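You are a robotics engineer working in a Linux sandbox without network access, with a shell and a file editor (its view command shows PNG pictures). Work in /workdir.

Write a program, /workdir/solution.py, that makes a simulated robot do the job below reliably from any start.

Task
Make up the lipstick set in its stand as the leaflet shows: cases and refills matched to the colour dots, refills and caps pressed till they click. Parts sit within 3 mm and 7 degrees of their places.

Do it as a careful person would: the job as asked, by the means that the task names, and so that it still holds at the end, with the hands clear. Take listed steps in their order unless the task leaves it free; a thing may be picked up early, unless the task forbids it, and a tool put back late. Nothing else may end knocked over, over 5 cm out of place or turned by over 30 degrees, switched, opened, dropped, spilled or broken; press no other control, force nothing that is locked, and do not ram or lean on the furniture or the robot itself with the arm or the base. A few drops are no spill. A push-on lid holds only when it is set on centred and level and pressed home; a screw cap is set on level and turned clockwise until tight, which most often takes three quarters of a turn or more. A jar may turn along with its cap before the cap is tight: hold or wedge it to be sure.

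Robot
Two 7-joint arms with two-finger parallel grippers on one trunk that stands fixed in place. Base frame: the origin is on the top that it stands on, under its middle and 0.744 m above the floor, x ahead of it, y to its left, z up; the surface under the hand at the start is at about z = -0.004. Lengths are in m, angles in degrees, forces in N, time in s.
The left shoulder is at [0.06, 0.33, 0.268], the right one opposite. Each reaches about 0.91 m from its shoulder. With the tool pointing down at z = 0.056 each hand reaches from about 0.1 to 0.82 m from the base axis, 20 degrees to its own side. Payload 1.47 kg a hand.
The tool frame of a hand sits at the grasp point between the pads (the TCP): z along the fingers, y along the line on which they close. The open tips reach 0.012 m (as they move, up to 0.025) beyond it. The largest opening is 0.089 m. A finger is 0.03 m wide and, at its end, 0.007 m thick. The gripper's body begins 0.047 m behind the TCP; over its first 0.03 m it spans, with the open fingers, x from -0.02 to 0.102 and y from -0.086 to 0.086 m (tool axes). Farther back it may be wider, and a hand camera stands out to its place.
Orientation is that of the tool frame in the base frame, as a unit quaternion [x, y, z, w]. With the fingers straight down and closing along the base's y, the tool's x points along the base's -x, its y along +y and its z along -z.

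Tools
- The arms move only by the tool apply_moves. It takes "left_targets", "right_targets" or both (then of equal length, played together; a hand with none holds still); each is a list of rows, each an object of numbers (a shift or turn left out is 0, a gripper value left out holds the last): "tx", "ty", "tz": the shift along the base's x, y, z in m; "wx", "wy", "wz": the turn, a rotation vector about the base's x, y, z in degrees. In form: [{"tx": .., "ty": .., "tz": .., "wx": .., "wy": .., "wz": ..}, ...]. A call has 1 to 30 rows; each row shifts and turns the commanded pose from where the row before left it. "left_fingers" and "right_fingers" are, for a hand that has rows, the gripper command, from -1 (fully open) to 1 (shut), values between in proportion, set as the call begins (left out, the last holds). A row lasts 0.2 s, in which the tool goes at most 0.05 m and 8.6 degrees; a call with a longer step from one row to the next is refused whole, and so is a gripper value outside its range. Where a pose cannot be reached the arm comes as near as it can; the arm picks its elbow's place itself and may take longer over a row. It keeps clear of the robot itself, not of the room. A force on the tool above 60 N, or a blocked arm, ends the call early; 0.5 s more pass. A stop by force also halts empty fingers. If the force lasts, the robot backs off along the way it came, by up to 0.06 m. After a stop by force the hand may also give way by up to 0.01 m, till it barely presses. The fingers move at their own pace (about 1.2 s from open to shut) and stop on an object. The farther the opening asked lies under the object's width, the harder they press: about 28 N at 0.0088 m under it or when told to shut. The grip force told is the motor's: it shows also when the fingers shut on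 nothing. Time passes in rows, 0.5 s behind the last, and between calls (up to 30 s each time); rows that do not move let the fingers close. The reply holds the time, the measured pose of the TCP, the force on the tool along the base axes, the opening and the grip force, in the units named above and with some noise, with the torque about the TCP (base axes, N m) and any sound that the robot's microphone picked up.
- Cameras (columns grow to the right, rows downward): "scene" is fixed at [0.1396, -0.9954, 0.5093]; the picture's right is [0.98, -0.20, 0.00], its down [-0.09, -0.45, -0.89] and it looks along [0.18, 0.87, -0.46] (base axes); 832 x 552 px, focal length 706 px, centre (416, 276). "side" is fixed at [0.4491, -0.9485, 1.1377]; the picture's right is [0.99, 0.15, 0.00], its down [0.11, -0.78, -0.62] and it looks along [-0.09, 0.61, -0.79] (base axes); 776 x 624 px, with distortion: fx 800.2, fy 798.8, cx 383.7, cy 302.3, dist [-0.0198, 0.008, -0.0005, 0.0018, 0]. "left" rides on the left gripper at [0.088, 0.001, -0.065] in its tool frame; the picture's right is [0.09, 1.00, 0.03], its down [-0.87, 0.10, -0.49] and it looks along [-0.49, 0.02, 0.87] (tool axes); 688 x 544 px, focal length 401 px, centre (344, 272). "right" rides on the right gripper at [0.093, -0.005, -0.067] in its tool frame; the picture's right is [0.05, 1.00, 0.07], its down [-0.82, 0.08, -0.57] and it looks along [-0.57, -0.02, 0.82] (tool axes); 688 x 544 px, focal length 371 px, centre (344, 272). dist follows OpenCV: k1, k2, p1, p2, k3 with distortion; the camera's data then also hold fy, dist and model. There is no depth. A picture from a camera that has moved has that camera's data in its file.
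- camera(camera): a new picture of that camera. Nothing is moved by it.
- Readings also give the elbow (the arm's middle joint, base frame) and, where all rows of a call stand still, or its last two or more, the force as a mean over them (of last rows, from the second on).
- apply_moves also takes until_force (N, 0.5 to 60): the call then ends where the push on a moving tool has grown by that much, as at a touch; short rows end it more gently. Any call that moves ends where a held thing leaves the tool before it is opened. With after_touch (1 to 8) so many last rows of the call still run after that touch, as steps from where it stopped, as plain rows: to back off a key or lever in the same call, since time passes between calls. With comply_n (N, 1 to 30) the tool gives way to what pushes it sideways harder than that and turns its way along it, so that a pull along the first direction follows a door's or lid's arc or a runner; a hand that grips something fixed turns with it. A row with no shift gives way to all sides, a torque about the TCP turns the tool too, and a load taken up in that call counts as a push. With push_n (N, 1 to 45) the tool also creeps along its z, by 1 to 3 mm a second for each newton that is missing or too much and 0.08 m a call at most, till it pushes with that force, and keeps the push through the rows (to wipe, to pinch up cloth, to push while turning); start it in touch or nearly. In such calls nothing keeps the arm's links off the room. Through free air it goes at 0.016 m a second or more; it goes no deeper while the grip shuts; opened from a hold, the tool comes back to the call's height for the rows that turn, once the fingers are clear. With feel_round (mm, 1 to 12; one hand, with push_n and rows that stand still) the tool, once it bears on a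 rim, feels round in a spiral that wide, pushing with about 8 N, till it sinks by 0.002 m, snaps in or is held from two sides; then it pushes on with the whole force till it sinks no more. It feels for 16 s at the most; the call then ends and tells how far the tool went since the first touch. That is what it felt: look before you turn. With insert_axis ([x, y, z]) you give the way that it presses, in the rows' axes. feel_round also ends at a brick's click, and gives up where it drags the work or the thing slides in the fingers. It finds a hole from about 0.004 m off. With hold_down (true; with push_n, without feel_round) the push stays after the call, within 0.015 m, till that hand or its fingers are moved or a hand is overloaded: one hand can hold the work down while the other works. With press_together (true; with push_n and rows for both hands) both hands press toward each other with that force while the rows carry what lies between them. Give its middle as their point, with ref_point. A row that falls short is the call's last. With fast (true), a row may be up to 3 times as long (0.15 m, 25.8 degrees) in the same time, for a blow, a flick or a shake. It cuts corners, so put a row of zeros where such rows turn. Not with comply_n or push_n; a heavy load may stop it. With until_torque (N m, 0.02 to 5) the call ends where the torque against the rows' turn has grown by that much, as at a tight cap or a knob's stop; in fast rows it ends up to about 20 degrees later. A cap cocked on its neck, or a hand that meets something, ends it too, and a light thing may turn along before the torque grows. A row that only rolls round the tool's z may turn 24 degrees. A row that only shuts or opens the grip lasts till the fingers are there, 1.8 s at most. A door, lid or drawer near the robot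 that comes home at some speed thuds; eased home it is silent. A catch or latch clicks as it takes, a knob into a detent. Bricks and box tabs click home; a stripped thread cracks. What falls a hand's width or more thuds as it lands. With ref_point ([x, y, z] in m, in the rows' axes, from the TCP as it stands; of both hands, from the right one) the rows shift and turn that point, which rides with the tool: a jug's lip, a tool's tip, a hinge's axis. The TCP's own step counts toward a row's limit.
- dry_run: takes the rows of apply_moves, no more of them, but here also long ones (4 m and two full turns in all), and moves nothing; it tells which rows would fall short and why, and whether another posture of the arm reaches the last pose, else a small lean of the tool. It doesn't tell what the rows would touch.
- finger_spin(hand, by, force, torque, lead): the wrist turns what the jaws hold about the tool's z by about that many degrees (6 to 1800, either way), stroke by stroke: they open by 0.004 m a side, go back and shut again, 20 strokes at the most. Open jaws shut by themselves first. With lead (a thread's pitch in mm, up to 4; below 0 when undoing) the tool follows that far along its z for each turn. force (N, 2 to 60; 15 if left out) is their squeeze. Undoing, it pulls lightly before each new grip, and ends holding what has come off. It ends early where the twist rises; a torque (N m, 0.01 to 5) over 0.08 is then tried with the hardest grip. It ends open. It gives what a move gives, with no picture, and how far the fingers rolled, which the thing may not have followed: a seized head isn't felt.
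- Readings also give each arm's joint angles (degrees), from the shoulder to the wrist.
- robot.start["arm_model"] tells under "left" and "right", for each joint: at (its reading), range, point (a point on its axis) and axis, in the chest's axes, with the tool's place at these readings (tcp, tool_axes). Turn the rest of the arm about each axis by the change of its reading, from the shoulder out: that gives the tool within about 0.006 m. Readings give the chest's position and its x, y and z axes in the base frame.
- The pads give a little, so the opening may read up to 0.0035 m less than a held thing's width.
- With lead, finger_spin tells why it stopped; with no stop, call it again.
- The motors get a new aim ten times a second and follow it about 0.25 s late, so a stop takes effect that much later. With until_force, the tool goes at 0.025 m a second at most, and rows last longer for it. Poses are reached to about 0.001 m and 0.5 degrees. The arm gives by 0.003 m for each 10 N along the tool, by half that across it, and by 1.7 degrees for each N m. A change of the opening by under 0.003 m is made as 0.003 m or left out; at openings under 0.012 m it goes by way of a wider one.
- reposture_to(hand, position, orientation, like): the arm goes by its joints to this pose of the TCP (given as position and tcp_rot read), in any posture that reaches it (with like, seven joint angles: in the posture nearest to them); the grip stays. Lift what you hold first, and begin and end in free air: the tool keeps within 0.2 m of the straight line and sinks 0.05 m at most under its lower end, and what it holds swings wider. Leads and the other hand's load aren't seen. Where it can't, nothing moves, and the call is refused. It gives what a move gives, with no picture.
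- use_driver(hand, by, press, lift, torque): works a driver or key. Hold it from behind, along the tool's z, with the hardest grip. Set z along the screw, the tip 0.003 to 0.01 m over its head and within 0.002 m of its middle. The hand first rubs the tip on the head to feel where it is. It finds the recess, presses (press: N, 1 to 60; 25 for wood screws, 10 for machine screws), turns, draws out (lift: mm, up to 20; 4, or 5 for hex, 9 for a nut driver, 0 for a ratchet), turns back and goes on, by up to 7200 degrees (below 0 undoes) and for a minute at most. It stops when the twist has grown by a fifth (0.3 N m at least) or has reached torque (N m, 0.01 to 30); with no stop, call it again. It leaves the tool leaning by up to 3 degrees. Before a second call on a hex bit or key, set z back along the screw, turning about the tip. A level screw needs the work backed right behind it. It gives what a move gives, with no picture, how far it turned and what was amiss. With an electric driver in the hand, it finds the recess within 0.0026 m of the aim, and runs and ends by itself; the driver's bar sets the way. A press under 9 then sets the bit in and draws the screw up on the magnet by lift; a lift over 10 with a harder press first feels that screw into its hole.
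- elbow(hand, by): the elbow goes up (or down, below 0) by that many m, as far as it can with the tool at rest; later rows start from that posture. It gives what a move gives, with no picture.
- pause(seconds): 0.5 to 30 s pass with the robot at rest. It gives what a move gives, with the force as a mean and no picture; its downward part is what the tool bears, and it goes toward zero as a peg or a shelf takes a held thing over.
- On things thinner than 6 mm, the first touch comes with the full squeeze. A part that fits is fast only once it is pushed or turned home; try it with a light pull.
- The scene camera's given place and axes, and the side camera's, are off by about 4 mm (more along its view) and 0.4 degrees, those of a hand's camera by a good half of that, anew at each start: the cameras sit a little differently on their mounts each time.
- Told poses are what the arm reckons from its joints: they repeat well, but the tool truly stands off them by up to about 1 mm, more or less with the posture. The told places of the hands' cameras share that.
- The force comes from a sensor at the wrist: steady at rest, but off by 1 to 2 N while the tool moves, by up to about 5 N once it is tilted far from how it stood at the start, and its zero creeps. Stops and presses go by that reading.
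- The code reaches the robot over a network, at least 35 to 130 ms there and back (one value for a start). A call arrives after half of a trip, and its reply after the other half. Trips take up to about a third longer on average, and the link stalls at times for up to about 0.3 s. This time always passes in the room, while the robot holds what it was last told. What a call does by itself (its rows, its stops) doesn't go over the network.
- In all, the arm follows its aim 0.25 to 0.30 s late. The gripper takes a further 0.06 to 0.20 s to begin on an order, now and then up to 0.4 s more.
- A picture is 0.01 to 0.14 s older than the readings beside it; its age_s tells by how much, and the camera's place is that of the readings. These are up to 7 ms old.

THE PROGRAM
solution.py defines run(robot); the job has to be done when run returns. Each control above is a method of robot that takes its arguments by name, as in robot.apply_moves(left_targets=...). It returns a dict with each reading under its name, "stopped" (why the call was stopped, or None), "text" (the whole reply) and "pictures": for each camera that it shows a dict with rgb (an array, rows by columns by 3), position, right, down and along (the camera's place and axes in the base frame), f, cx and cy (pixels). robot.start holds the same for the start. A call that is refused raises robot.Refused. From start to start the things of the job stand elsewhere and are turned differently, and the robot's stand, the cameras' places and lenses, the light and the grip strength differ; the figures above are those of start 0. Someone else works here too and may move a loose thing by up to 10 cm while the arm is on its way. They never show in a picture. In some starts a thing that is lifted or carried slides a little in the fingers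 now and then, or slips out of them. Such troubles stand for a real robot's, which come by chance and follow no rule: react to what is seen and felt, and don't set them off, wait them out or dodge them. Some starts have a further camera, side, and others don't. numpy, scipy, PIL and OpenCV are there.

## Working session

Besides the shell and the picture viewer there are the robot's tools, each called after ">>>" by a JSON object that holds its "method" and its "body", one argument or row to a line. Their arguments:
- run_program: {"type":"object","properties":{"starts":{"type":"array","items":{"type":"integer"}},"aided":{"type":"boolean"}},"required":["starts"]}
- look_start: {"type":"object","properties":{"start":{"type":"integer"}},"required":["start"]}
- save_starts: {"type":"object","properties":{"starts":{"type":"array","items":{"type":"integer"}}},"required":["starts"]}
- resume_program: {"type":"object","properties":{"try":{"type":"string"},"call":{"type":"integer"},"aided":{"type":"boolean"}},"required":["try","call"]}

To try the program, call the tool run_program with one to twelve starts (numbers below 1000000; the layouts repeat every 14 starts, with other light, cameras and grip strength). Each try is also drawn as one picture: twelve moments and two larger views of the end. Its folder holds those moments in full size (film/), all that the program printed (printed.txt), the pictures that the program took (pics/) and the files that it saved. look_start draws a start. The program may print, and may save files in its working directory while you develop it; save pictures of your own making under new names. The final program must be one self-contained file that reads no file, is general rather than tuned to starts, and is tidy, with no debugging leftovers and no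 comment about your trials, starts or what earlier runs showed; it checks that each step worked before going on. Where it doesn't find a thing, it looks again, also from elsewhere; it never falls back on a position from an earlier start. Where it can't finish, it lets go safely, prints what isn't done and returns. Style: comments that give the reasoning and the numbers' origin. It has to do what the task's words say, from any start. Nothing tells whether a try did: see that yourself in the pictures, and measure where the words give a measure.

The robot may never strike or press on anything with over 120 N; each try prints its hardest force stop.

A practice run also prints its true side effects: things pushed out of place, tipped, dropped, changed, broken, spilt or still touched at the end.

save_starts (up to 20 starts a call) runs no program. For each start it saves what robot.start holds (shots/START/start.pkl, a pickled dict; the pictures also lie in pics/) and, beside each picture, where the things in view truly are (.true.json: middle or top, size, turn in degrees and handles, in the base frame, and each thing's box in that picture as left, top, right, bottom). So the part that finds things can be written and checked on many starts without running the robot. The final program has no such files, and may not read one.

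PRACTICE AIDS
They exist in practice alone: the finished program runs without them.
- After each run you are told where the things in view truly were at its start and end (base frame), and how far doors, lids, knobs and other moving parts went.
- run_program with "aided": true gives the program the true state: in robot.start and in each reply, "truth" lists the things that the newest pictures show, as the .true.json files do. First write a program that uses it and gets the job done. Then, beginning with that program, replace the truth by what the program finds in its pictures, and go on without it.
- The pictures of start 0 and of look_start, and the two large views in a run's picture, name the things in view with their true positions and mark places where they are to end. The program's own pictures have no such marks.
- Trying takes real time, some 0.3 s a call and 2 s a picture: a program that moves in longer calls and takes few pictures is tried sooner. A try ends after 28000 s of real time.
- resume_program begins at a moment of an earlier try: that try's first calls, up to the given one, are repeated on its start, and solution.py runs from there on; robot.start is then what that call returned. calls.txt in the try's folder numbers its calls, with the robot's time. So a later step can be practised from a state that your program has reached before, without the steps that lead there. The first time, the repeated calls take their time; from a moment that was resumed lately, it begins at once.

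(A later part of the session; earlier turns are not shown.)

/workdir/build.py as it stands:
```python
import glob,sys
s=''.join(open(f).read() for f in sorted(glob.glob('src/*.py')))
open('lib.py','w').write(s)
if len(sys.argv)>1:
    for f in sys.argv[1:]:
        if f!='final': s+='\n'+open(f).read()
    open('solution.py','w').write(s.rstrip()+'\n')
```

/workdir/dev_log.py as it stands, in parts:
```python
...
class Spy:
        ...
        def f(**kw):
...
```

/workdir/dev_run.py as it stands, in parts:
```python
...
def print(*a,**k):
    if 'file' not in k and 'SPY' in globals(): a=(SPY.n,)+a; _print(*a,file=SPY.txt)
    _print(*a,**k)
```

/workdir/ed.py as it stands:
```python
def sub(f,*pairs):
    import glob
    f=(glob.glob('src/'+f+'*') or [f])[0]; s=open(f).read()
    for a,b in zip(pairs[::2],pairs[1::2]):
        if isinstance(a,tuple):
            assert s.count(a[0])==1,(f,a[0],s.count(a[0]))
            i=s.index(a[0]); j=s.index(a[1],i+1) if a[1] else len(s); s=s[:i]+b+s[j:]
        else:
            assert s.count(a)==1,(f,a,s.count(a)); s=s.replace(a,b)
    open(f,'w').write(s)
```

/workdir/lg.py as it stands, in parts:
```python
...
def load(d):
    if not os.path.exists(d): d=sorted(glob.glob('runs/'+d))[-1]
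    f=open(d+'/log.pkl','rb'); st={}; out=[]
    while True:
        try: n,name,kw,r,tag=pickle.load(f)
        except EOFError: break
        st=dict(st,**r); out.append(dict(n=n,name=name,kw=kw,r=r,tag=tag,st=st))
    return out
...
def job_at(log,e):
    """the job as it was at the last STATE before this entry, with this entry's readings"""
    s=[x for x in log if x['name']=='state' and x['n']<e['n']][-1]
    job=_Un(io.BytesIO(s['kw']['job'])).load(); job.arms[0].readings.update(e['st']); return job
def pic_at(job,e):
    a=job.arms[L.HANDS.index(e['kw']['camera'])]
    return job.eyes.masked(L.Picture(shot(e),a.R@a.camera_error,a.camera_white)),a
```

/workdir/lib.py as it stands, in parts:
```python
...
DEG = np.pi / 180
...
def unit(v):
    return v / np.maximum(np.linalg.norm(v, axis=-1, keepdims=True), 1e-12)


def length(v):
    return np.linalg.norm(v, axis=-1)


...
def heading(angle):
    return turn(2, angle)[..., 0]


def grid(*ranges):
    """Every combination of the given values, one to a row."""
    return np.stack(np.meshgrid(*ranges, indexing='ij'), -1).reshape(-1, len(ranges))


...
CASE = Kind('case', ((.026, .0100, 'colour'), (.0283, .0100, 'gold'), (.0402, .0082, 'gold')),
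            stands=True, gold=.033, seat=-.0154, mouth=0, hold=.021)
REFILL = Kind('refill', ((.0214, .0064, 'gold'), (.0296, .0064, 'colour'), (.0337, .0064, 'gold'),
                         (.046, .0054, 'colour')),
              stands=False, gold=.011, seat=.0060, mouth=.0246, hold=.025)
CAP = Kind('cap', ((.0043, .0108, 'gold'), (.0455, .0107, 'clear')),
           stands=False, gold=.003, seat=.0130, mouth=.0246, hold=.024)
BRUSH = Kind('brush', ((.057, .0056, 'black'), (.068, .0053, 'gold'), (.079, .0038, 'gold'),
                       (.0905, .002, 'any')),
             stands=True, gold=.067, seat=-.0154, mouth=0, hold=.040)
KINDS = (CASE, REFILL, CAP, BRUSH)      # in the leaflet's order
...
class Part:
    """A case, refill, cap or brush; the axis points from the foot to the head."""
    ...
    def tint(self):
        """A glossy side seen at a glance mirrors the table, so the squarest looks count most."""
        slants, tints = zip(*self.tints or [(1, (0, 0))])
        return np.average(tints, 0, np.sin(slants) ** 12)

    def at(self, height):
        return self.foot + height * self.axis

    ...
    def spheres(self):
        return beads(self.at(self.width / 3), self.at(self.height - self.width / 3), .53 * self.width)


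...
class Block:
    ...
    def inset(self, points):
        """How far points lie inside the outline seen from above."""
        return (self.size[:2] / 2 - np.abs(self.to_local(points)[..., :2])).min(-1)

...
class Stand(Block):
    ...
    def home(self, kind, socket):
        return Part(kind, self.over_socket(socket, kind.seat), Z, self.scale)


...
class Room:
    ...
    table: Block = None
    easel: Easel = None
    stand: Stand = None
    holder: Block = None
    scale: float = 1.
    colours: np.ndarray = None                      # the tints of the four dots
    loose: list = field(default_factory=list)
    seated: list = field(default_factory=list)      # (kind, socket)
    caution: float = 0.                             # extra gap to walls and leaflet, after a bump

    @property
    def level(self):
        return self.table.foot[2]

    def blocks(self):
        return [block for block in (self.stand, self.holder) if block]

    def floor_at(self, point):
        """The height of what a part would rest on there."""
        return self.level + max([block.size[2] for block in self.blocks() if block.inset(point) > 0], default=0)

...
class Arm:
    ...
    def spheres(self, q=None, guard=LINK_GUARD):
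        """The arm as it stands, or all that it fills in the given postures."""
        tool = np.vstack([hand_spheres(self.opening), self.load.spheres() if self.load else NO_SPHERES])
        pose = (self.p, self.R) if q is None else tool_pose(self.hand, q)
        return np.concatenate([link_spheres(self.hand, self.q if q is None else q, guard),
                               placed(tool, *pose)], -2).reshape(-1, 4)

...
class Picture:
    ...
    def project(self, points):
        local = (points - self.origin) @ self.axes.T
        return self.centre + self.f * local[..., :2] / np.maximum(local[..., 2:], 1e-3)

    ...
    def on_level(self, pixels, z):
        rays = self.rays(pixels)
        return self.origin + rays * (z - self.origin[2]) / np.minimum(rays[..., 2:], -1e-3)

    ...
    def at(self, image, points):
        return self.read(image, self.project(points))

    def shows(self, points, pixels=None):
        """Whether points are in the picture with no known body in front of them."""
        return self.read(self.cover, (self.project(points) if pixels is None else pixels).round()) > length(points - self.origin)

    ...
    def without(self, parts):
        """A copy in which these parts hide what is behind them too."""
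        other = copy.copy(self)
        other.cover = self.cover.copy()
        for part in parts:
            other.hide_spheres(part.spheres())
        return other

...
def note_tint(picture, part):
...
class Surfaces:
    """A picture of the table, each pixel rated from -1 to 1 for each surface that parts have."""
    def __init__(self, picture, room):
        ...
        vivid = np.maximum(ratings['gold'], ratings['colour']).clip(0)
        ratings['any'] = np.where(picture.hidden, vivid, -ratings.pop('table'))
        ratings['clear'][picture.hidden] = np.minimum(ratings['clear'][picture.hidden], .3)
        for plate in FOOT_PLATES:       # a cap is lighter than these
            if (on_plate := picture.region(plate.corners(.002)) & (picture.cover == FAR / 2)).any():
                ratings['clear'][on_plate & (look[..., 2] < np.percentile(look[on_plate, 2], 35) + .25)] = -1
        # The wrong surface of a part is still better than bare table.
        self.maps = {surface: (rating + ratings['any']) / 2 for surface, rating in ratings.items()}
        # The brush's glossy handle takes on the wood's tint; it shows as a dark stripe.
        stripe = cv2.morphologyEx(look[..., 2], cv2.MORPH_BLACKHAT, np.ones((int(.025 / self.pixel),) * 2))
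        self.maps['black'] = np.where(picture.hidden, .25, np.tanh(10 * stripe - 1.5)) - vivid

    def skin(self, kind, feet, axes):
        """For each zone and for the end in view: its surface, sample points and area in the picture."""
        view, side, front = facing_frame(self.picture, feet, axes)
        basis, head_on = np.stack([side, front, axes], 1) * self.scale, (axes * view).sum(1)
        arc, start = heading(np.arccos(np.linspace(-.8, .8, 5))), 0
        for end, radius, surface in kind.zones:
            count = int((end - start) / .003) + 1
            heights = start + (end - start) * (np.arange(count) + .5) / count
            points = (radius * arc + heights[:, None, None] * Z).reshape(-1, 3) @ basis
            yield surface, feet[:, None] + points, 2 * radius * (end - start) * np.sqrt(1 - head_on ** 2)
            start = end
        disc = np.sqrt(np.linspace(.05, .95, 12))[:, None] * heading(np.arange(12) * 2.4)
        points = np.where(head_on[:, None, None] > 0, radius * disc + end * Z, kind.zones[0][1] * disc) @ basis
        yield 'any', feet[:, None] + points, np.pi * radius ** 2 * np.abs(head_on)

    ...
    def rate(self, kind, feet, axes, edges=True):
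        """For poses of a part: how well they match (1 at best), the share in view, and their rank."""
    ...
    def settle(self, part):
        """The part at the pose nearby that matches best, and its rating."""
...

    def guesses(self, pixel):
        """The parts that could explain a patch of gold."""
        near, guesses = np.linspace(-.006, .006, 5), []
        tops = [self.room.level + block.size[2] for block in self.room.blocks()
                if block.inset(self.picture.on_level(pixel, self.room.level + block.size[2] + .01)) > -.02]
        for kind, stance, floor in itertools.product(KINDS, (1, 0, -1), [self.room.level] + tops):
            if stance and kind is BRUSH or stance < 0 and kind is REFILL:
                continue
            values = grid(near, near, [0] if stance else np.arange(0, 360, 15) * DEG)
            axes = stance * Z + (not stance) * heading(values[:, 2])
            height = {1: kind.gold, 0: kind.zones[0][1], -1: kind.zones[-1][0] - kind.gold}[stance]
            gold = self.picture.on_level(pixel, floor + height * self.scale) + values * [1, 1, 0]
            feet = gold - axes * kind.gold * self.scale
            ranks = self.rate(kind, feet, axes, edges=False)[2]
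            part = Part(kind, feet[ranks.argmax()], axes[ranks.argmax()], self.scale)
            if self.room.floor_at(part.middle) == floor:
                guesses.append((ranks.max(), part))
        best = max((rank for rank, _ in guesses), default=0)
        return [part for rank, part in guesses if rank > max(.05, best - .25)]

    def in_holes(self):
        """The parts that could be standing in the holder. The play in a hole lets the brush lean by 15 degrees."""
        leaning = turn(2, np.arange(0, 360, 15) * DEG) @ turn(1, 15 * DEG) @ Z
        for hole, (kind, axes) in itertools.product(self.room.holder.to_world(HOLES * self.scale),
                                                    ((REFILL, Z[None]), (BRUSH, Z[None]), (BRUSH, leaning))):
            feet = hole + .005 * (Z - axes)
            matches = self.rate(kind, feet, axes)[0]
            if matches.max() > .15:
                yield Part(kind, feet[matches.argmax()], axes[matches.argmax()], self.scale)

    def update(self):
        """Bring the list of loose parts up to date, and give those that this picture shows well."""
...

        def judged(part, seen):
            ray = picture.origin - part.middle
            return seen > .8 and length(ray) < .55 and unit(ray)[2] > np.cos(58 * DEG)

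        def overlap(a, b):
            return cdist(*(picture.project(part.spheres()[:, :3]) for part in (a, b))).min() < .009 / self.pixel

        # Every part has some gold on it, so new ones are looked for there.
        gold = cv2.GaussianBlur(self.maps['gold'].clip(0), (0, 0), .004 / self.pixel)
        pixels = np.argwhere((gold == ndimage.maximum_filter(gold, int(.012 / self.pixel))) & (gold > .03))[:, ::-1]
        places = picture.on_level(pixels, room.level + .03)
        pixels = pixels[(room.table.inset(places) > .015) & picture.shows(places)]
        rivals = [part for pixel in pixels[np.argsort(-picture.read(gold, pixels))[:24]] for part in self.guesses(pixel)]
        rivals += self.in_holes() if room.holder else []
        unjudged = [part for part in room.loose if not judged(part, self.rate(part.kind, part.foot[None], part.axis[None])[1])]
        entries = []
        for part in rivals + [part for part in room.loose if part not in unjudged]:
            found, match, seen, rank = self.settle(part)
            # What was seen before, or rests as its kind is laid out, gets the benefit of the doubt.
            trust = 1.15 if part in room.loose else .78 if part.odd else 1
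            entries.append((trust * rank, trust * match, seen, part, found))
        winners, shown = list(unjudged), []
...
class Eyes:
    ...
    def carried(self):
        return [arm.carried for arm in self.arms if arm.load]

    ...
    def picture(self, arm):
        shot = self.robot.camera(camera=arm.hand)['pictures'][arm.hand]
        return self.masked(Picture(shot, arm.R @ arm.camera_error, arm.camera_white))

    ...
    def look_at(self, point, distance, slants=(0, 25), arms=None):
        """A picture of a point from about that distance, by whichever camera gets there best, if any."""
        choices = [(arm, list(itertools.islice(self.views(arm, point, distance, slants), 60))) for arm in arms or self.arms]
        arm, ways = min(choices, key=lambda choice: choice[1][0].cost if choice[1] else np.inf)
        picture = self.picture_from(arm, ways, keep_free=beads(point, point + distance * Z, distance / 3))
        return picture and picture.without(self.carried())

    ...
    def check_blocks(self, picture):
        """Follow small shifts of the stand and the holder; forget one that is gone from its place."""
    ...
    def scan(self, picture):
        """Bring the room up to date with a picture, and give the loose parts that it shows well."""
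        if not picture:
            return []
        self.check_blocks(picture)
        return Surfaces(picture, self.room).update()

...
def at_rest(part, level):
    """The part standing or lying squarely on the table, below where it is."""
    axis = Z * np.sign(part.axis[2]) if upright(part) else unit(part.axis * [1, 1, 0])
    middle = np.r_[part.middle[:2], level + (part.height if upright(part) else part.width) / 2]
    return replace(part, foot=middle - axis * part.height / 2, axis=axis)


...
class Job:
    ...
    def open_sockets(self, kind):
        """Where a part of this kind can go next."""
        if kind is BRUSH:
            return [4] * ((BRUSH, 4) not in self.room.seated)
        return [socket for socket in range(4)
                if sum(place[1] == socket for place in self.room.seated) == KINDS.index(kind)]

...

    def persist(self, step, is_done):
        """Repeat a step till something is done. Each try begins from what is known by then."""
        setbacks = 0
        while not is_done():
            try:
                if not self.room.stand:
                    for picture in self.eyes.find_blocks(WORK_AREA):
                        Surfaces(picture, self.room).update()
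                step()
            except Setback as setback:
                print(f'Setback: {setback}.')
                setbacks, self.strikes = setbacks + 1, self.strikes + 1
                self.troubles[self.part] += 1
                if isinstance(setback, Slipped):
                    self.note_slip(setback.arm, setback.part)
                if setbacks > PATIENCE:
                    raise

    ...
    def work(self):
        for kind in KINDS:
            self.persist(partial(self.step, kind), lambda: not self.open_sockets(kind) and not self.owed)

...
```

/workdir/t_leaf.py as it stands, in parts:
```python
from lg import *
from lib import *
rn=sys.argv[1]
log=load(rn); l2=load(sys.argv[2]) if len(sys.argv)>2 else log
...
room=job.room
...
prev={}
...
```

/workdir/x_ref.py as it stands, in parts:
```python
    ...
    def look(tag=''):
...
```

View /workdir/o.png

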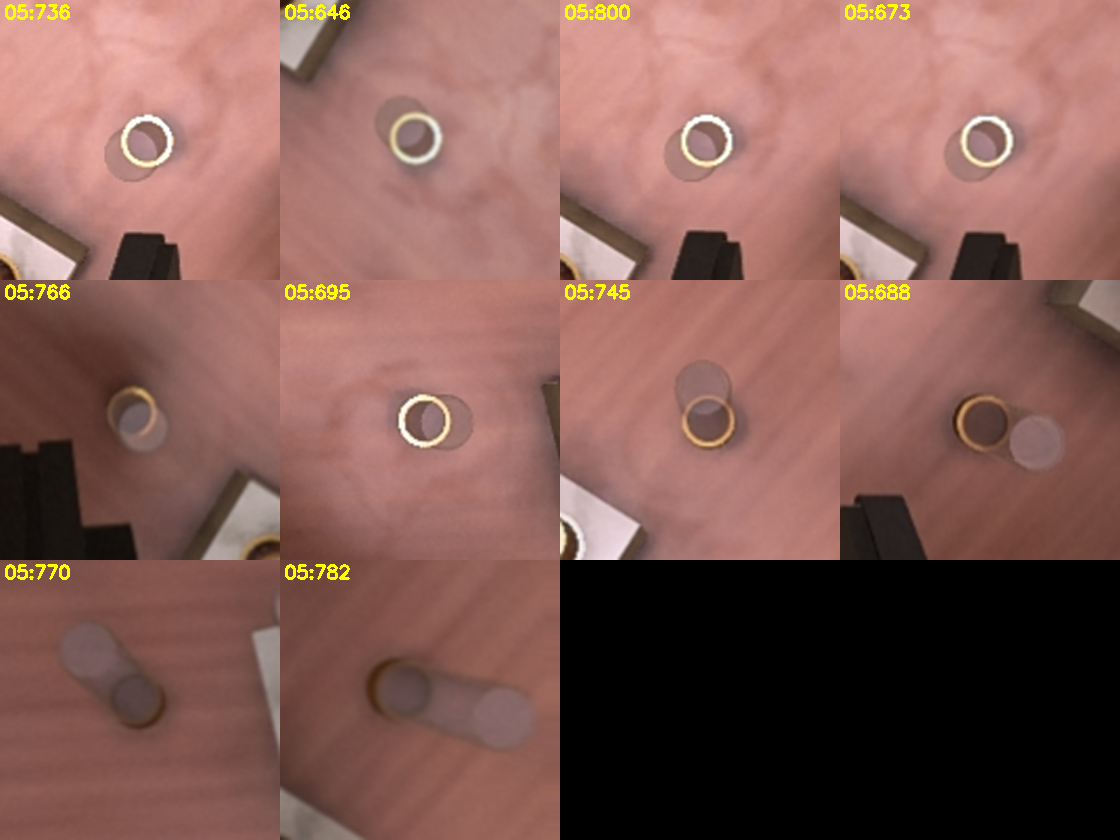

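```bash
cd /workdir && cat > t_sc.py <<'E'
from lg import *
rn=sys.argv[1]; log=load(rn); xy=np.array([float(a) for a in sys.argv[2:4]]); lo=int(sys.argv[4]); up=int(sys.argv[5]) if len(sys.argv)>5 else 1
for e in log:
    if e['name']!='camera' or e['n']<lo: continue
    if not any(np.linalg.norm(t['centre'][:2]-xy)<.01 for t in e['r'].get('truth') or []): continue
    job=job_at(log,e); room=job.room; room.loose=[]
    pic,a=pic_at(job,e)
    P=L.at_rest(L.Part(L.CAP,np.r_[xy,0],up*L.Z,room.scale),room.level)
    ray=pic.origin-P.middle
    if L.length(ray)>.5 or not pic.shows(P.middle): continue
    S=L.Surfaces(pic,room); f,m,seen,rank=S.settle(P)
    m0=S.rate(L.CAP,f.foot[None],f.axis[None],edges=False)[0][0]
    gold=cv2.GaussianBlur(S.maps['gold'].clip(0),(0,0),.004/S.pixel)
    g=pic.at(gold,f.at(.003)+.008*L.heading(np.arange(12)*.52)).max()
    sh=[(p.kind.name,p.axis.round(1).tolist()) for p in S.update() if L.length((p.middle-P.middle)[:2])<.04]
    print(e['n'],f'd {L.length(ray):.2f} sl {np.degrees(np.arccos(L.unit(ray)[2])):.0f} m {m:.2f} surf {m0:.2f} edge {2*m-m0:.2f} seen {seen:.2f} rank {rank:.2f} gold {g:.2f} off {L.length(f.foot-P.foot)*1000:.1f}',sh)
E
python t_sc.py 045_start105 .275 -.005 645; python v_surf.py 045_start105,736,.275,-.005,.02 045_start105,688,.275,-.005,.02 045_start105,782,.275,-.005,.02
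```

```text
646 d 0.33 sl 12 m 0.58 surf 0.30 edge 0.86 seen 1.00 rank 0.53 gold 0.00 off 1.5 []
666 d 0.40 sl 36 m 0.37 surf -0.07 edge 0.80 seen 1.00 rank 0.36 gold 0.03 off 2.0 []
673 d 0.33 sl 11 m 0.54 surf 0.22 edge 0.85 seen 1.00 rank 0.49 gold 0.00 off 3.0 []
688 d 0.36 sl 26 m 0.44 surf 0.12 edge 0.76 seen 1.00 rank 0.44 gold 0.14 off 0.9 []
695 d 0.33 sl 12 m 0.56 surf 0.27 edge 0.84 seen 1.00 rank 0.51 gold 0.00 off 2.1 []
702 d 0.39 sl 34 m 0.30 surf 0.01 edge 0.58 seen 0.73 rank 0.29 gold 0.08 off 2.1 []
736 d 0.33 sl 11 m 0.57 surf 0.29 edge 0.85 seen 1.00 rank 0.52 gold 0.00 off 3.2 []
745 d 0.34 sl 17 m 0.46 surf 0.16 edge 0.76 seen 1.00 rank 0.45 gold 0.13 off 1.5 []
766 d 0.33 sl 11 m 0.54 surf 0.23 edge 0.85 seen 1.00 rank 0.49 gold 0.11 off 3.6 []
770 d 0.38 sl 30 m 0.54 surf 0.33 edge 0.75 seen 1.00 rank 0.54 gold 0.00 off 1.5 []
782 d 0.42 sl 39 m 0.53 surf 0.36 edge 0.70 seen 1.00 rank 0.51 gold 0.00 off 1.9 []
788 d 0.45 sl 43 m 0.34 surf -0.11 edge 0.80 seen 1.00 rank 0.32 gold 0.06 off 1.8 []
800 d 0.33 sl 11 m 0.55 surf 0.30 edge 0.80 seen 1.00 rank 0.50 gold 0.00 off 4.4 []
827 d 0.36 sl 25 m 0.41 surf 0.08 edge 0.74 seen 1.00 rank 0.41 gold 0.02 off 1.8 []
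```

View /workdir/o.png

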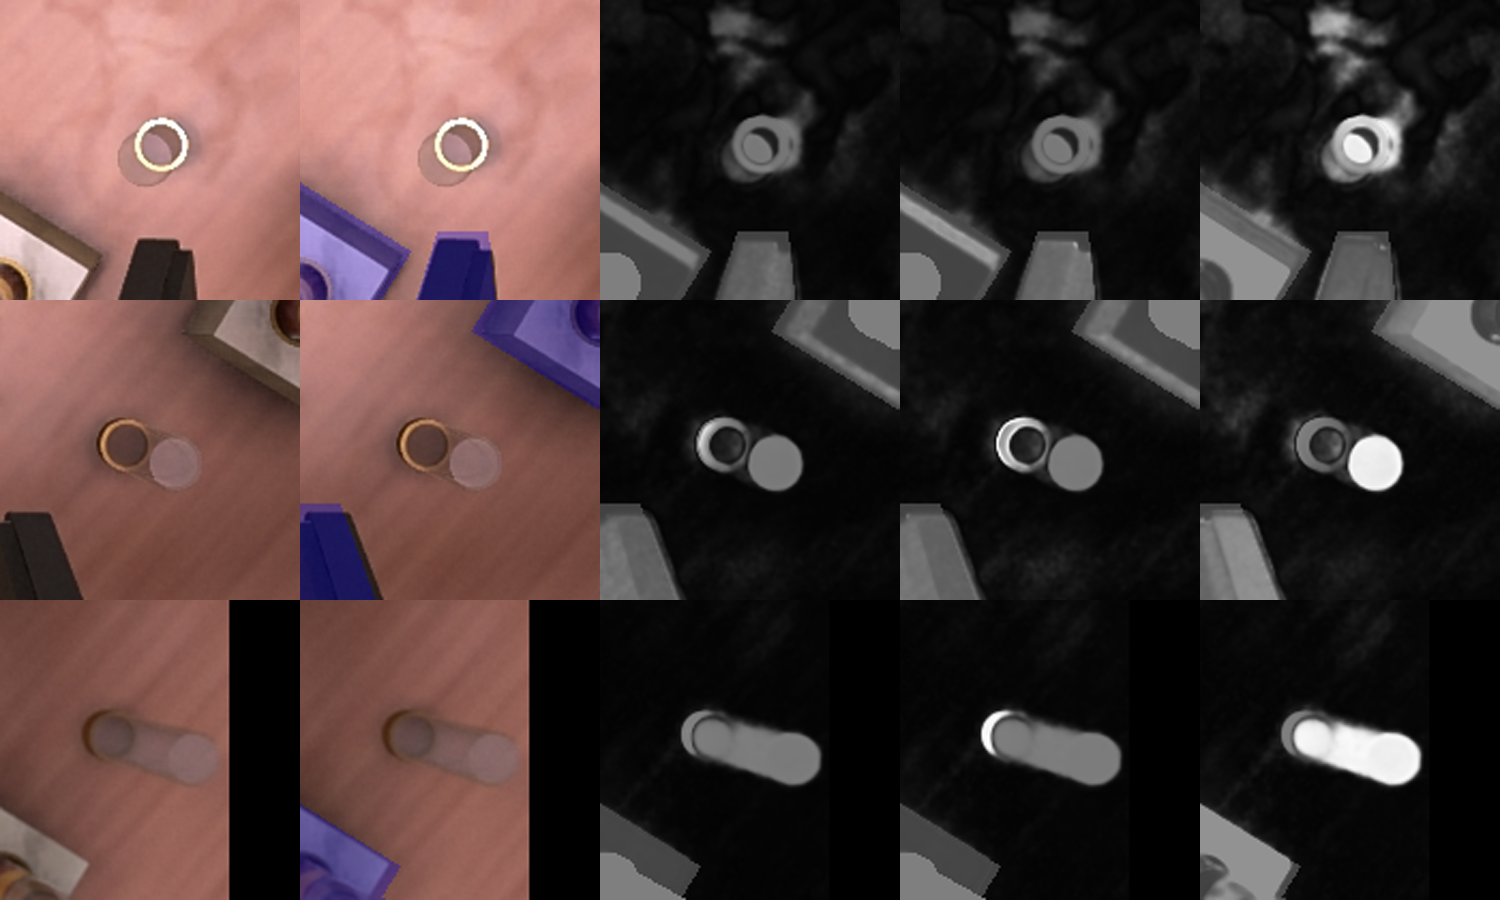

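```bash
cd /workdir && cat > t_odd.py <<'E'
from lg import *
import collections
for d in sorted(glob.glob('runs/0[2-9]*')):
    if not os.path.exists(d+'/log.pkl'): continue
    try: log=load(d)
    except Exception as x: continue
    c=collections.defaultdict(list)
    for e in log:
        if e['name']!='camera': continue
        for t in e['r'].get('truth') or []:
            n=t['name']; tilt=t.get('tilt',0); z=t['centre'][2]
            if ('cap' in n or n=='lipstick refill') and z<.033 and abs(tilt-90)>20 or ('case' in n or 'brush' in n) and z<.033 and tilt>25:
                c[n[-6:],round(t['centre'][0],3),round(t['centre'][1],3),tilt].append(e['n'])
    if c: print(d,{k:(v[0],len(v)) for k,v in c.items()})
E
python t_odd.py; cat t_surf.py
```

```text
runs/032_start5 {('ck cap', 0.426, -0.05, 0): (352, 74), ('ck cap', 0.2, 0.05, 0): (441, 50), ('ck cap', 0.374, -0.15, 0): (543, 23)}
runs/036_start6 {('k case', 0.39, 0.085, 90): (376, 16), ('k case', 0.396, 0.092, 98): (509, 2), ('k case', 0.396, 0.09, 97): (525, 4)}
runs/040_start9 {(' brush', 0.19, -0.2, 102): (766, 4), (' brush', 0.251, -0.076, 90): (787, 2)}
runs/041_start11 {(' brush', 0.166, -0.118, 82): (715, 6)}
runs/042_start10 {('ck cap', 0.275, 0.001, 0): (909, 5), ('ck cap', 0.301, 0.03, 0): (966, 11)}
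runs/045_start105 {('ck cap', 0.275, -0.005, 0): (646, 58)}
from lg import *
import time
def check(run,ns=None,step=1,quiet=False):
    log=load(run)
    for e in [e for e in log if e['name']=='camera' and (ns is None or e['n'] in ns)][::step]:
        try: job=job_at(log,e)
        except IndexError:
            s=[x for x in log if x['name']=='state'][0]
            from lg import _Un
            job=_Un(io.BytesIO(s['kw']['job'])).load(); job.arms[0].readings.update(e['st'])
        if any(a.load for a in job.arms) and ns is None: continue
        if e['tag'] in('draw_off','press_home','retrieve','insert','hand_over') and ns is None: continue
        room=job.room; room.caution=0
        if not room.stand: continue
        room.loose=[]
        pic,a=pic_at(job,e); t=time.time()
        shown=L.Surfaces(pic,room).update()
        T=[t for t in e['r']['truth'] if any(k.name in t['name'] for k in L.KINDS) and 'holder' not in t['name']]
        o=[]
        for P in shown:
            m=[t for t in T if P.kind.name in t['name'] and L.length(P.middle-t['centre'])<.008]
            if m: T.remove(m[0]); o.append(P.kind.name[:3]+'%.0f'%(1000*L.length(P.middle-m[0]['centre']))) if not quiet else 0
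            else: o.append('FALSE '+P.kind.name+str(P.middle.round(3))+str(P.axis.round(1)))
        for t in T:
            c=np.array(t['centre']); ray=pic.origin-c
            if room.stand.inset(c)>0 and t['tilt']<5 and min(L.length((c-room.stand.over_socket(i))[:2]) for i in range(5))<.004: continue
            px=pic.project(c)
            if pic.shows(c[None])[0] and L.length(ray)<.5 and L.unit(ray)[2]>.6 and (px>40).all() and (px<[648,504]).all(): o.append('miss '+t['name'][-10:]+str(c.round(3)))
        if o or not quiet: print(run,e['n'],' '.join(o))
if __name__=='__main__':
    if len(sys.argv)>1:
        for r in sys.argv[2:]: check(r,step=int(sys.argv[1]),quiet=True)
    else:
        check('036_start7',(49,183,186,242)); check('036_start10',(332,335,338)); check('036_start9',(147,187,262)); check('026_start3',(169,))
```

```bash
cd /workdir && cp -r src src_bak2 && python - <<'E'
import ed
ed.sub('b_','''    caution: float = 0.                             # extra gap to walls and leaflet, after a bump
''','''    caution: float = 0.                             # extra gap to walls and leaflet, after a bump
    sought: Kind = None                             # looked for more thoroughly, after a setback
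''')
ed.sub('f2_',
'''        # The brush's glossy handle''','''        # The wall of a standing cap is lit by the table and may have just its tint.
        self.maps['sheer'] = np.maximum(self.maps['clear'], .4) - 1.4 * vivid
        # The brush's glossy handle''',
'''        for end, radius, surface in kind.zones:
            count = int((end - start) / .003) + 1
''','''        for end, radius, surface in kind.zones:
            if kind is CAP and abs(axes[0, 2]) > .7:
                surface = {'gold': 'any', 'clear': 'sheer'}[surface]
            count = int((end - start) / .003) + 1
''',
('    def guesses(self, pixel):','    def in_holes(self):'),
'''    def resting_at(self, kind, pixel):
        """For each way in which a part could rest with its gold near this pixel: the best pose and its rank."""
        near = np.linspace(-.006, .006, 5)
        tops = [self.room.level + block.size[2] for block in self.room.blocks()
                if block.inset(self.picture.on_level(pixel, self.room.level + block.size[2] + .01)) > -.02]
        for stance, floor in itertools.product((1, 0, -1), [self.room.level] + tops):
            if stance and kind is BRUSH or stance < 0 and kind is REFILL:
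                continue
            values = grid(near, near, [0] if stance else np.arange(0, 360, 15) * DEG)
            axes = stance * Z + (not stance) * heading(values[:, 2])
            height = {1: kind.gold, 0: kind.zones[0][1], -1: kind.zones[-1][0] - kind.gold}[stance]
            gold = self.picture.on_level(pixel, floor + height * self.scale) + values * [1, 1, 0]
            feet = gold - axes * kind.gold * self.scale
            ranks = self.rate(kind, feet, axes, edges=False)[2]
            part = Part(kind, feet[ranks.argmax()], axes[ranks.argmax()], self.scale)
            if self.room.floor_at(part.middle) == floor:
                yield part, ranks.max()

    def strongest(self, image, where, count):
        """So many pixels on the table, of those marked, at which an image is highest."""
        pixels = np.argwhere(where)[np.argsort(-image[where]), ::-1]
        places = self.picture.on_level(pixels, self.room.level + .03)
        return pixels[(self.room.table.inset(places) > .015) & self.picture.shows(places)][:count]

    def by_gold(self):
        """The parts that could explain the patches of gold; every part has some."""
        gold = cv2.GaussianBlur(self.maps['gold'].clip(0), (0, 0), .004 / self.pixel)
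        peaks = (gold == ndimage.maximum_filter(gold, int(.012 / self.pixel))) & (gold > .03)
        for pixel in self.strongest(gold, peaks, 24):
            ranks = dict(guess for kind in KINDS for guess in self.resting_at(kind, pixel))
            yield from (part for part in ranks if ranks[part] > max(.05, max(ranks.values()) - .25))

    def anywhere(self, kind):
        """Parts of one kind wherever the table isn't bare: thin gold can pass for orange, or be lost in glare."""
        step = int(.01 / self.pixel)
        filled = cv2.blur(self.maps['any'], (step, step))
        lattice = (np.indices(filled.shape) % step == 0).all(0)
        ranks = dict(guess for pixel in self.strongest(filled, lattice & (filled > -.5) & (np.abs(filled) > .01), 200)
                     for guess in self.resting_at(kind, pixel))
        for stance in (1, 0, -1):
            yield from sorted((part for part in ranks if part.axis[2] == stance), key=ranks.get)[-4:]

''',
("        # Every part has some gold on it, so","        rivals += self.in_holes()"),
'''        rivals = list(self.by_gold())
        rivals += self.anywhere(room.sought) if room.sought else []
''')
E
python build.py; cat > t_sc2.py <<'E'
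from lg import *
import time
sets=[('045_start105',(.275,-.005)),('032_start5',(.426,-.05)),('032_start5',(.2,.05)),('032_start5',(.374,-.15)),('042_start10',(.275,.001)),('042_start10',(.301,.03))]
for rn,xy in [sets[int(a)] for a in sys.argv[1:]]:
  log=load(rn); xy=np.array(xy); out=[]; k=0
  for e in log:
    if e['name']!='camera': continue
    if not any(np.linalg.norm(t['centre'][:2]-xy)<.003 and t['tilt']==0 and t['centre'][2]<.03 for t in e['r'].get('truth') or []): continue
    job=job_at(log,e); room=job.room; room.loose=[]; room.sought=L.CAP
    pic,a=pic_at(job,e); pic=pic.without(job.eyes.carried())
    P=L.at_rest(L.Part(L.CAP,np.r_[xy,0],L.Z,room.scale),room.level)
    ray=pic.origin-P.middle
    if L.length(ray)>.5 or not pic.shows(P.middle) or not pic.shows(P.foot) or L.unit(ray)[2]<.55: continue
    S=L.Surfaces(pic,room); f,m,seen,rank=S.settle(P)
    if seen<.8: continue
    k+=1
    if k>14: break
    t=time.time(); al=S.update()
    sh=[p.kind.name+'%+d'%round(p.axis[2])+' %.0f'%(1000*L.length(p.middle-P.middle)) for p in al if L.length((p.middle-P.middle)[:2])<.04]
    out.append(f"{e['n']} d{L.length(ray):.2f} s{np.degrees(np.arccos(L.unit(ray)[2])):.0f} m{m:.2f} {time.time()-t:.0f}s {sh}")
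  print(rn,*out,sep='\n ')
E
python t_sc2.py 0 4 5 > a.txt & python t_sc2.py 1 2 3; wait; cat a.txt
```

```text
045_start105
 646 d0.33 s12 m0.63 2s ['cap-1 6']
 666 d0.40 s36 m0.61 1s []
 673 d0.33 s11 m0.60 1s ['cap-1 7']
 688 d0.36 s26 m0.63 2s ['cap+1 1']
 695 d0.33 s12 m0.62 2s ['cap-1 7']
 736 d0.33 s11 m0.62 2s ['cap-1 8']
 745 d0.34 s17 m0.57 2s []
 766 d0.33 s11 m0.61 2s ['cap-1 8']
 770 d0.38 s30 m0.66 2s ['cap-1 0']
 782 d0.42 s39 m0.64 1s ['cap+0 15']
 788 d0.45 s43 m0.61 1s []
 800 d0.33 s11 m0.61 2s ['cap-1 7']
 827 d0.36 s25 m0.57 1s []
042_start10
 909 d0.30 s31 m0.64 4s ['cap+1 1']
 912 d0.26 s42 m0.69 5s ['cap+0 18']
 914 d0.25 s42 m0.68 5s ['cap+0 18']
 923 d0.17 s37 m0.80 3s ['cap+0 17']
042_start10
 966 d0.26 s42 m0.67 2s ['cap+0 17']
 1014 d0.29 s51 m0.66 5s ['cap+1 0']
 1030 d0.25 s28 m0.68 3s ['cap-1 1']Traceback (most recent call last):
  File "/workdir/t_sc2.py", line 9, in <module>
    job=job_at(log,e); room=job.room; room.loose=[]; room.sought=L.CAP
  File "/workdir/lg.py", line 32, in job_at
    s=[x for x in log if x['name']=='state' and x['n']<e['n']][-1]
      ~~~~~~~~~~~~~~~~~~~~~~~~~~~~~~~~~~~~~~~~~~~~~~~~~~~~~~~~^^^^
IndexError: list index out of range
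```

```bash
cd /workdir && python - <<'E'
import ed
ed.sub('b_','''    tints: list = field(default_factory=list)       # (slant, tint) of each look at its colour
''','''    tints: list = field(default_factory=list)       # (slant, tint) of each look at its colour
    sure: bool = True                               # whether the way it rests is beyond doubt
''')
ed.sub('f2_',
'''        # The wrong surface of a part is still''','''        # The rim of a standing cap can pass for orange, or be a white line in the lamp's glare.
        line = cv2.morphologyEx(look[..., 2], cv2.MORPH_TOPHAT, np.ones((int(.006 / self.pixel),) * 2))
        ratings['rim'] = np.maximum.reduce([ratings['gold'], ratings['colour'], np.tanh(10 * line - 1.5)])
        # The wrong surface of a part is still''',
'''        # The wall of a standing cap is lit by the table and may have just its tint.
''','''        # A standing cap's wall is lit by the table and may have just its tint.
''',
('''            if kind is CAP and abs(axes[0, 2]) > .7:''','''            start = end
        disc ='''),
'''            count = int((end - start) / .003) + 1
            heights = start + (end - start) * (np.arange(count) + .5) / count
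            points = (radius * arc + heights[:, None, None] * Z).reshape(-1, 3)
            area = 2 * radius * (end - start) * np.sqrt(1 - head_on ** 2)
            if kind is CAP and abs(axes[0, 2]) > .7:
                surface = {'gold': 'rim', 'clear': 'sheer'}[surface]
            if surface == 'rim':    # 2 mm wide, and seen all round through the wall
                points = (radius - .001) * heading(np.arange(18) * 20 * DEG) + kind.gold * Z
                area = area + .004 * np.pi * radius
            yield surface, feet[:, None] + points @ basis, area
''',
'''        """Parts of one kind wherever the table isn't bare: thin gold can pass for orange, or be lost in glare."""''',
'''        """The likeliest parts of one kind wherever the table isn't bare, whether gold shows there or not."""''',
('    def update(self):',None),
'''    def judges(self, part, seen):
        """Whether enough of a part would be in view, from near and steeply enough, to tell if it is there."""
        ray = self.picture.origin - part.middle
        return seen > .8 and length(ray) < .55 and unit(ray)[2] > np.cos(58 * DEG)

    def trust(self, part, witness):
        """A weight for a guess. From one side a standing cap looks like a lying one; a second view tells."""
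        if witness:
            other, match, seen, _ = witness.settle(part)
            if witness.judges(other, seen):
                return np.clip(.3 + 1.2 * match, 0, 1.15) / (1 + (length(other.middle - part.middle) / .012) ** 2), True
        return .78 if part.odd else 1, False

    def update(self, witness=None):
        """Bring the list of loose parts up to date, and give those that this picture shows well."""
        picture, room = self.picture, self.room

        def overlap(a, b):
            return cdist(*(picture.project(part.spheres()[:, :3]) for part in (a, b))).min() < .009 / self.pixel

        rivals = list(self.by_gold())
        rivals += self.anywhere(room.sought) if room.sought else []
        rivals += self.in_holes() if room.holder else []
        unjudged = [part for part in room.loose
                    if not self.judges(part, self.rate(part.kind, part.foot[None], part.axis[None])[1])]
        entries = []
        for part in rivals + [part for part in room.loose if part not in unjudged]:
            found, match, seen, rank = self.settle(part)
            # What was seen before, or rests as its kind is laid out, gets the benefit of the doubt.
            if part in room.loose:
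                trust = 1.15
            else:
                trust, found.sure = .78 if part.odd else 1, not (part.odd or room.sought)
            if witness and (support := witness.support(found)) is not None:
                trust, found.sure = support, True
            entries.append((trust * rank, trust * match, seen, part, found))
        winners, shown = list(unjudged), []
        for _, match, seen, part, found in sorted(entries, key=lambda entry: -entry[0]):
            known = part in room.loose
            if not any(overlap(found, other) for other in winners if not (known and other in room.loose)):
                winners.append(part)
                part.foot, part.axis, part.sure = found.foot, found.axis, found.sure
                note_tint(picture, part)
                if match > .33 if known else match > .48 and self.judges(part, seen):
                    shown.append(part)
        room.loose = unjudged + shown
        return shown


''',
('    def trust(self, part, witness):','    def update(self, witness'),
'''    def support(self, part):
        """How far this picture bears out what another one suggests: about 1 if it does, None if it cannot tell."""
        found, match, seen, _ = self.settle(part)
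        if not self.judges(found, seen):
            return None
        return np.clip(.3 + 1.2 * match, 0, 1.15) / (1 + (length(found.middle - part.middle) / .012) ** 2)

''')
ed.sub('g_',
('    def scan(self, picture):',None),
'''    def scan(self, picture, witness=None):
        """Bring the room up to date with a picture, and give the loose parts that it shows well."""
        if not picture:
            return []
        self.check_blocks(picture)
        return Surfaces(picture, self.room).update(witness and Surfaces(witness, self.room))

    def confirm(self, part, slants=(25, 40)):
        """Look at a part, from a second side if need be, and forget it if it isn't there."""
        # On the slant a standing cap looks just like a lying one; from above it doesn't.
        witness = None if part.sure else self.look_at(part.middle, .26, (0, 15))
        for arms in (None, self.arms[:1], self.arms[1:]):
            if part not in self.room.loose or part in self.scan(self.look_at(part.middle, .26, slants, arms), witness):
                return
        self.room.loose = [other for other in self.room.loose if other is not part]

    def gather(self, kind, count, around):
        """Look till just so many loose parts of a kind are known, and their colours; give them."""
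        def known():
            return sorted((part for part in self.room.loose if part.kind is kind), key=lambda part: part.odd)

        def is_doubtful(part):
            # Seen from less than 36 degrees off its axis, a case looks too much like the table.
            colourless = kind in (CASE, REFILL) and all(slant < 36 * DEG for slant, _ in part.tints)
            return part not in checked and (len(known()) > count or not part.sure or colourless)

        pictures, checked = itertools.chain(self.survey(around), self.survey(around, 8, (30, 42))), []
        while True:
            doubtful = list(filter(is_doubtful, known()))
            if doubtful and len(known()) >= count and len(checked) < 12:
                checked.append(doubtful[-1])
                self.confirm(doubtful[-1], (42, 52))
            elif len(known()) < count and (picture := next(pictures, None)):
                self.scan(picture)
            else:
                return known()


''',
'def survey(self, around, count=16):','def survey(self, around, count=16, slants=(0, 25)):',
'picture = self.look_at(aim, .34)','picture = self.look_at(aim, .34, slants)')
ed.sub('i_',
'''                self.troubles[self.part] += 1
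''','''                self.troubles[self.part] += 1
                self.room.sought = self.part and self.part.kind
''',
'''        if not parts:
            raise Setback''','''        if not parts:
            self.part = self.room.stand.home(kind, sockets[0])
            raise Setback''')
E
python build.py
cat > t_sc3.py <<'E'
from lg import *
import time
sets=[('045_start105',(.275,-.005),(646,736,745,766),(666,770,782,788,688)),('042_start10',(.275,.001),(909,),(912,914,923)),('042_start10',(.301,.03),(1030,),(966,1014))]
for rn,xy,W,V in [sets[int(a)] for a in sys.argv[1:]]:
  log=load(rn); E={e['n']:e for e in log if e['name']=='camera'}
  def surf(n):
    job=job_at(log,E[n]); job.room.loose=[]; job.room.sought=L.CAP
    return L.Surfaces(pic_at(job,E[n])[0].without(job.eyes.carried()),job.room)
  Ws={w:surf(w) for w in W}
  for v in W+V:
    S=surf(v); o=[]
    P=L.at_rest(L.Part(L.CAP,np.r_[xy,0],L.Z,S.scale),S.room.level)
    for w in (None,)+(W if v in V else ()):
        S.room.loose=[]; al=S.update(Ws.get(w))
        o.append([p.kind.name+'%+d'%round(p.axis[2])+' %.0f'%(1000*L.length(p.middle-P.middle)) for p in al if L.length((p.middle-P.middle)[:2])<.04])
    print(rn,v,'%.2f'%S.settle(P)[1],*o)
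E
python t_sc3.py 0 > a.txt & python t_sc3.py 1 2; wait; cat a.txt
```

```text
042_start10 909 0.61 []
042_start10 912 0.64 ['cap+0 18'] ['cap+1 1']
042_start10 914 0.64 ['cap+0 18'] ['cap+1 1']
042_start10 923 0.75 ['cap+0 17'] ['cap+1 0']
042_start10 1030 0.63 []
042_start10 966 0.64 ['cap+0 17'] ['cap+1 2']
042_start10 1014 0.63 ['cap+1 1'] ['cap+1 1']
045_start105 646 0.64 ['cap-1 7']
045_start105 736 0.64 ['cap-1 8']
045_start105 745 0.55 []
045_start105 766 0.60 []
045_start105 666 0.60 [] ['cap+1 3'] ['cap+1 3'] ['cap+1 3'] ['cap+1 3']
045_start105 770 0.62 [] ['cap+1 1'] ['cap+1 1'] ['cap+1 1'] ['cap+1 1']
045_start105 782 0.59 ['cap+0 16'] ['cap+1 3'] ['cap+1 3'] ['cap+1 3'] ['cap+1 3']
045_start105 788 0.61 [] ['cap+1 3'] ['cap+1 3'] ['cap+1 3'] ['cap+1 3']
045_start105 688 0.60 [] ['cap+1 1'] ['cap+1 1'] ['cap+1 1'] ['cap+1 1']
```

```bash
cd /workdir && python - <<'E'
import ed
ed.sub('f2_',
('''            # What was seen before, or rests as''','''            if witness and (support'''),
'''            # What was seen before, or rests as its kind is laid out, gets the benefit of the doubt.
            if part in room.loose:
                trust = 1.15
            else:
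                trust = 1 if not part.odd else .9 if part.kind is room.sought else .78
                found.sure = not (part.odd or room.sought)
''')
ed.sub('g_',
('''            doubtful = list(filter(is_doubtful''','''            else:
                return known()'''),
'''            if len(known()) < count and (picture := next(pictures, None)):
                self.scan(picture)
            elif len(checked) < 12 and (doubtful := list(filter(is_doubtful, known()))):
                checked.append(doubtful[-1])
                self.confirm(doubtful[-1], (42, 52))
''')
ed.sub('i_',
'''                self.room.sought = self.part and self.part.kind
''','''                self.room.sought = kind
''',
'''            self.part = self.room.stand.home(kind, sockets[0])
''','',
'def persist(self, step, is_done):','def persist(self, step, is_done, kind=None):',
'''        setbacks = 0
        while not''','''        setbacks, self.room.sought = 0, None
        while not''',
'not self.open_sockets(kind) and not self.owed)','not self.open_sockets(kind) and not self.owed, kind)')
ed.sub('t_surf.py','room.loose=[]\n','room.loose=[]; room.sought=getattr(L,os.environ.get("K",""),None)\n')
E
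python build.py; K=CAP timeout 550 python t_surf.py 3 045_start100 045_start101 045_start102 044_start10 > a.txt & K=REFILL timeout 550 python t_surf.py 3 045_start103 045_start104 045_start106 044_start23 > b.txt; wait; for f in a b; do echo $f; grep -c miss $f.txt; grep FALSE $f.txt | cut -c1-200 | head -20; done
```

```text
a
7
045_start100 16 FALSE cap[0.353 0.269 0.017][ 0.  0. -1.] FALSE cap[0.325 0.302 0.017][ 0.  0. -1.] miss stick case[0.322 0.298 0.015] miss stick case[0.352 0.262 0.015]
045_start101 2 FALSE cap[0.352 0.324 0.012][ 0.  0. -1.]
045_start102 33 FALSE cap[0.486 0.035 0.017][ 0.  0. -1.] miss stick case[0.484 0.037 0.016] miss pstick cap[0.417 0.036 0.006]
045_start102 41 FALSE cap[-0.127 -0.634  0.005][-0.7 -0.7  0. ]
044_start10 2 FALSE cap[ 0.337 -0.09   0.03 ][ 0.2 -1.   0. ] FALSE cap[ 0.196 -0.031  0.017][ 0.  0. -1.] FALSE cap[0.219 0.009 0.017][0. 0. 1.] miss stick case[0.222 0.009 0.014] miss stick case[ 0.
044_start10 16 FALSE cap[ 0.148 -0.144  0.017][ 0.  0. -1.] FALSE cap[ 0.153 -0.205  0.017][ 0.  0. -1.]
b
10
045_start104 2 FALSE cap[0.244 0.064 0.022][ 0.  0. -1.] miss stick case[0.244 0.067 0.02 ]
045_start106 3 FALSE cap[0.255 0.062 0.018][ 0.  0. -1.] miss stick case[0.256 0.064 0.017] miss pstick cap[ 0.383 -0.014  0.008] miss pstick cap[0.235 0.016 0.008]
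045_start106 27 FALSE cap[0.255 0.063 0.018][ 0.  0. -1.] miss stick case[0.256 0.064 0.017] miss pstick cap[0.412 0.125 0.008] miss pstick cap[ 0.383 -0.014  0.008]
```

```bash
cd /workdir && ./sl 045_start102 531 562 130 | grep -v repos; python t_leaf.py 045_start101 | cut -c1-40; ./ov 045_start104 120 | grep -A9 "take cap" | head -14
```

```text
536 camera left insert
537 camera right insert
 held cap 2 change [-2.6 0.1 0.7] -4.2 err(tool) [-1.9 0.6 0.9] -4.3
538 r [-29.6 -26.9 -0.6] -> [282.9 -35.3 143.3] F [-0.2, 0.0, -0.3] w 0.0211 
539 r [ -0.2 0.3 -47.6] for=5 -> [282.8 -34.9 95.7] F [-0.3, 0.1, 0.1] w 0.0211 
540 r [ -0.1 0.1 -20. ] for=4 -> [281.8 -35.9 74.8] F [-0.2, -0.1, 0.0] w 0.0211 
541 r [ 0. 0. -18.1] for=4 -> [281.8 -36.1 68.3] F [-0.6, -0.3, 0.6] w 0.0211 ['stop']
542 r [ 0. 0. 75.] -> [281.7 -36. 143.6] F [-0.2, -0.2, -0.3] w 0.0211 
543 r [30.4 27.8 0.5] -> [312.9 -8.1 143.3] F [-0.3, 0.0, -0.3] w 0.0211 
544 r [ -0.5 -0. -25.7] for=5 -> [311.8 -7.8 117.5] F [-0.5, 0.1, 0.1] w 0.0211 
545 r [ 0.3 -0.4 -19.9] for=4 -> [312.5 -7.6 107.8] F [-0.1, -0.1, 0.4] w 0.0211 ['stop']
[544-545] sink False dz 26.7 aside [1.8 0.7] 0s
546 r [ 0. 0. 35.5] -> [311.8 -8.2 143.7] F [-0.2, -0.1, -0.3] w 0.0211 
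[529-546] insert right EXC 1s
546 Setback: the cap does not go into its place.
551 camera left insert
552 camera right insert
 held cap 2 change [-0.6 -0.1 -0.1] -0.2 err(tool) [-2.5 0.3 0.9] 3.8
553 r [-28.9 -26.4 0.4] -> [283. -34.4 145.4] F [-0.1, 0.0, 0.0] w 0.0211 
554 r [ 0.2 -0.1 -49.9] for=5 -> [283.4 -34.6 95.1] F [0.0, 0.2, -0.1] w 0.0211 
555 r [ -0.1 0. -19.6] for=4 -> [283.5 -34.4 75.7] F [-0.4, 0.2, 0.0] w 0.0211 
556 r [ 0. 0. -19.2] for=4 -> [283.5 -34.5 68.1] F [-0.3, -0.5, 0.5] w 0.0211 ['stop']
557 r [ 0. 0. 77.3] -> [283.4 -34.7 145.8] F [-0.2, -0.1, -0.4] w 0.0211 
558 r [29.3 26.7 -1. ] -> [313.4 -7.9 143.7] F [-0.2, -0.3, -0.5] w 0.0211 
559 r [ -0.4 -0. -26.3] for=5 -> [312.1 -7.8 117.1] F [0.1, -0.2, -0.2] w 0.0211 
560 r [ 0.6 -0.2 -19.7] for=4 -> [312.9 -6.8 107.7] F [0.0, -0.3, 0.3] w 0.0211 ['stop']
[559-560] sink False dz 26.8 aside [2.1 1.2] 0s
561 r [ 0. 0. 36.] -> [312.1 -7.9 143.9] F [-0.1, 0.0, -0.3] w 0.0211 
[547-561] insert right EXC 1s
561 Setback: the cap does not go into its place.
Easel(foot=array([0.5821, 0.1533, 0.    
[294-306] take cap [ 0.1553 -0.051 0.0097] left 1s
[336-338] sink True dz 0.5 aside [-0.1 0.6] 0s
[352-364] sink True dz -0.2 aside [0.3 1.4] 0s
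[339-369] draw_off right True 1s
[382-394] sink True dz 0.3 aside [0.4 1.7] 0s
[395-399] draw_off right True 0s
[412-414] sink True dz 1.3 aside [0.4 0.6] 0s
428 r F [0.3, 0.4, 17.9] w 0.0 ['heard: snap']
[431-440] take cap [ 0.0917 -0.0173 0.0097] right 1s
[441-448] put_down right None 0s
[449-462] take cap [ 0.226 -0.0019 0.0097] left 1s
[494-496] sink True dz 0.4 aside [-0.1 -0.4] 0s
[497-501] draw_off right True 0s
[516-518] sink True dz 1.5 aside [1. 0.2] 0s
```

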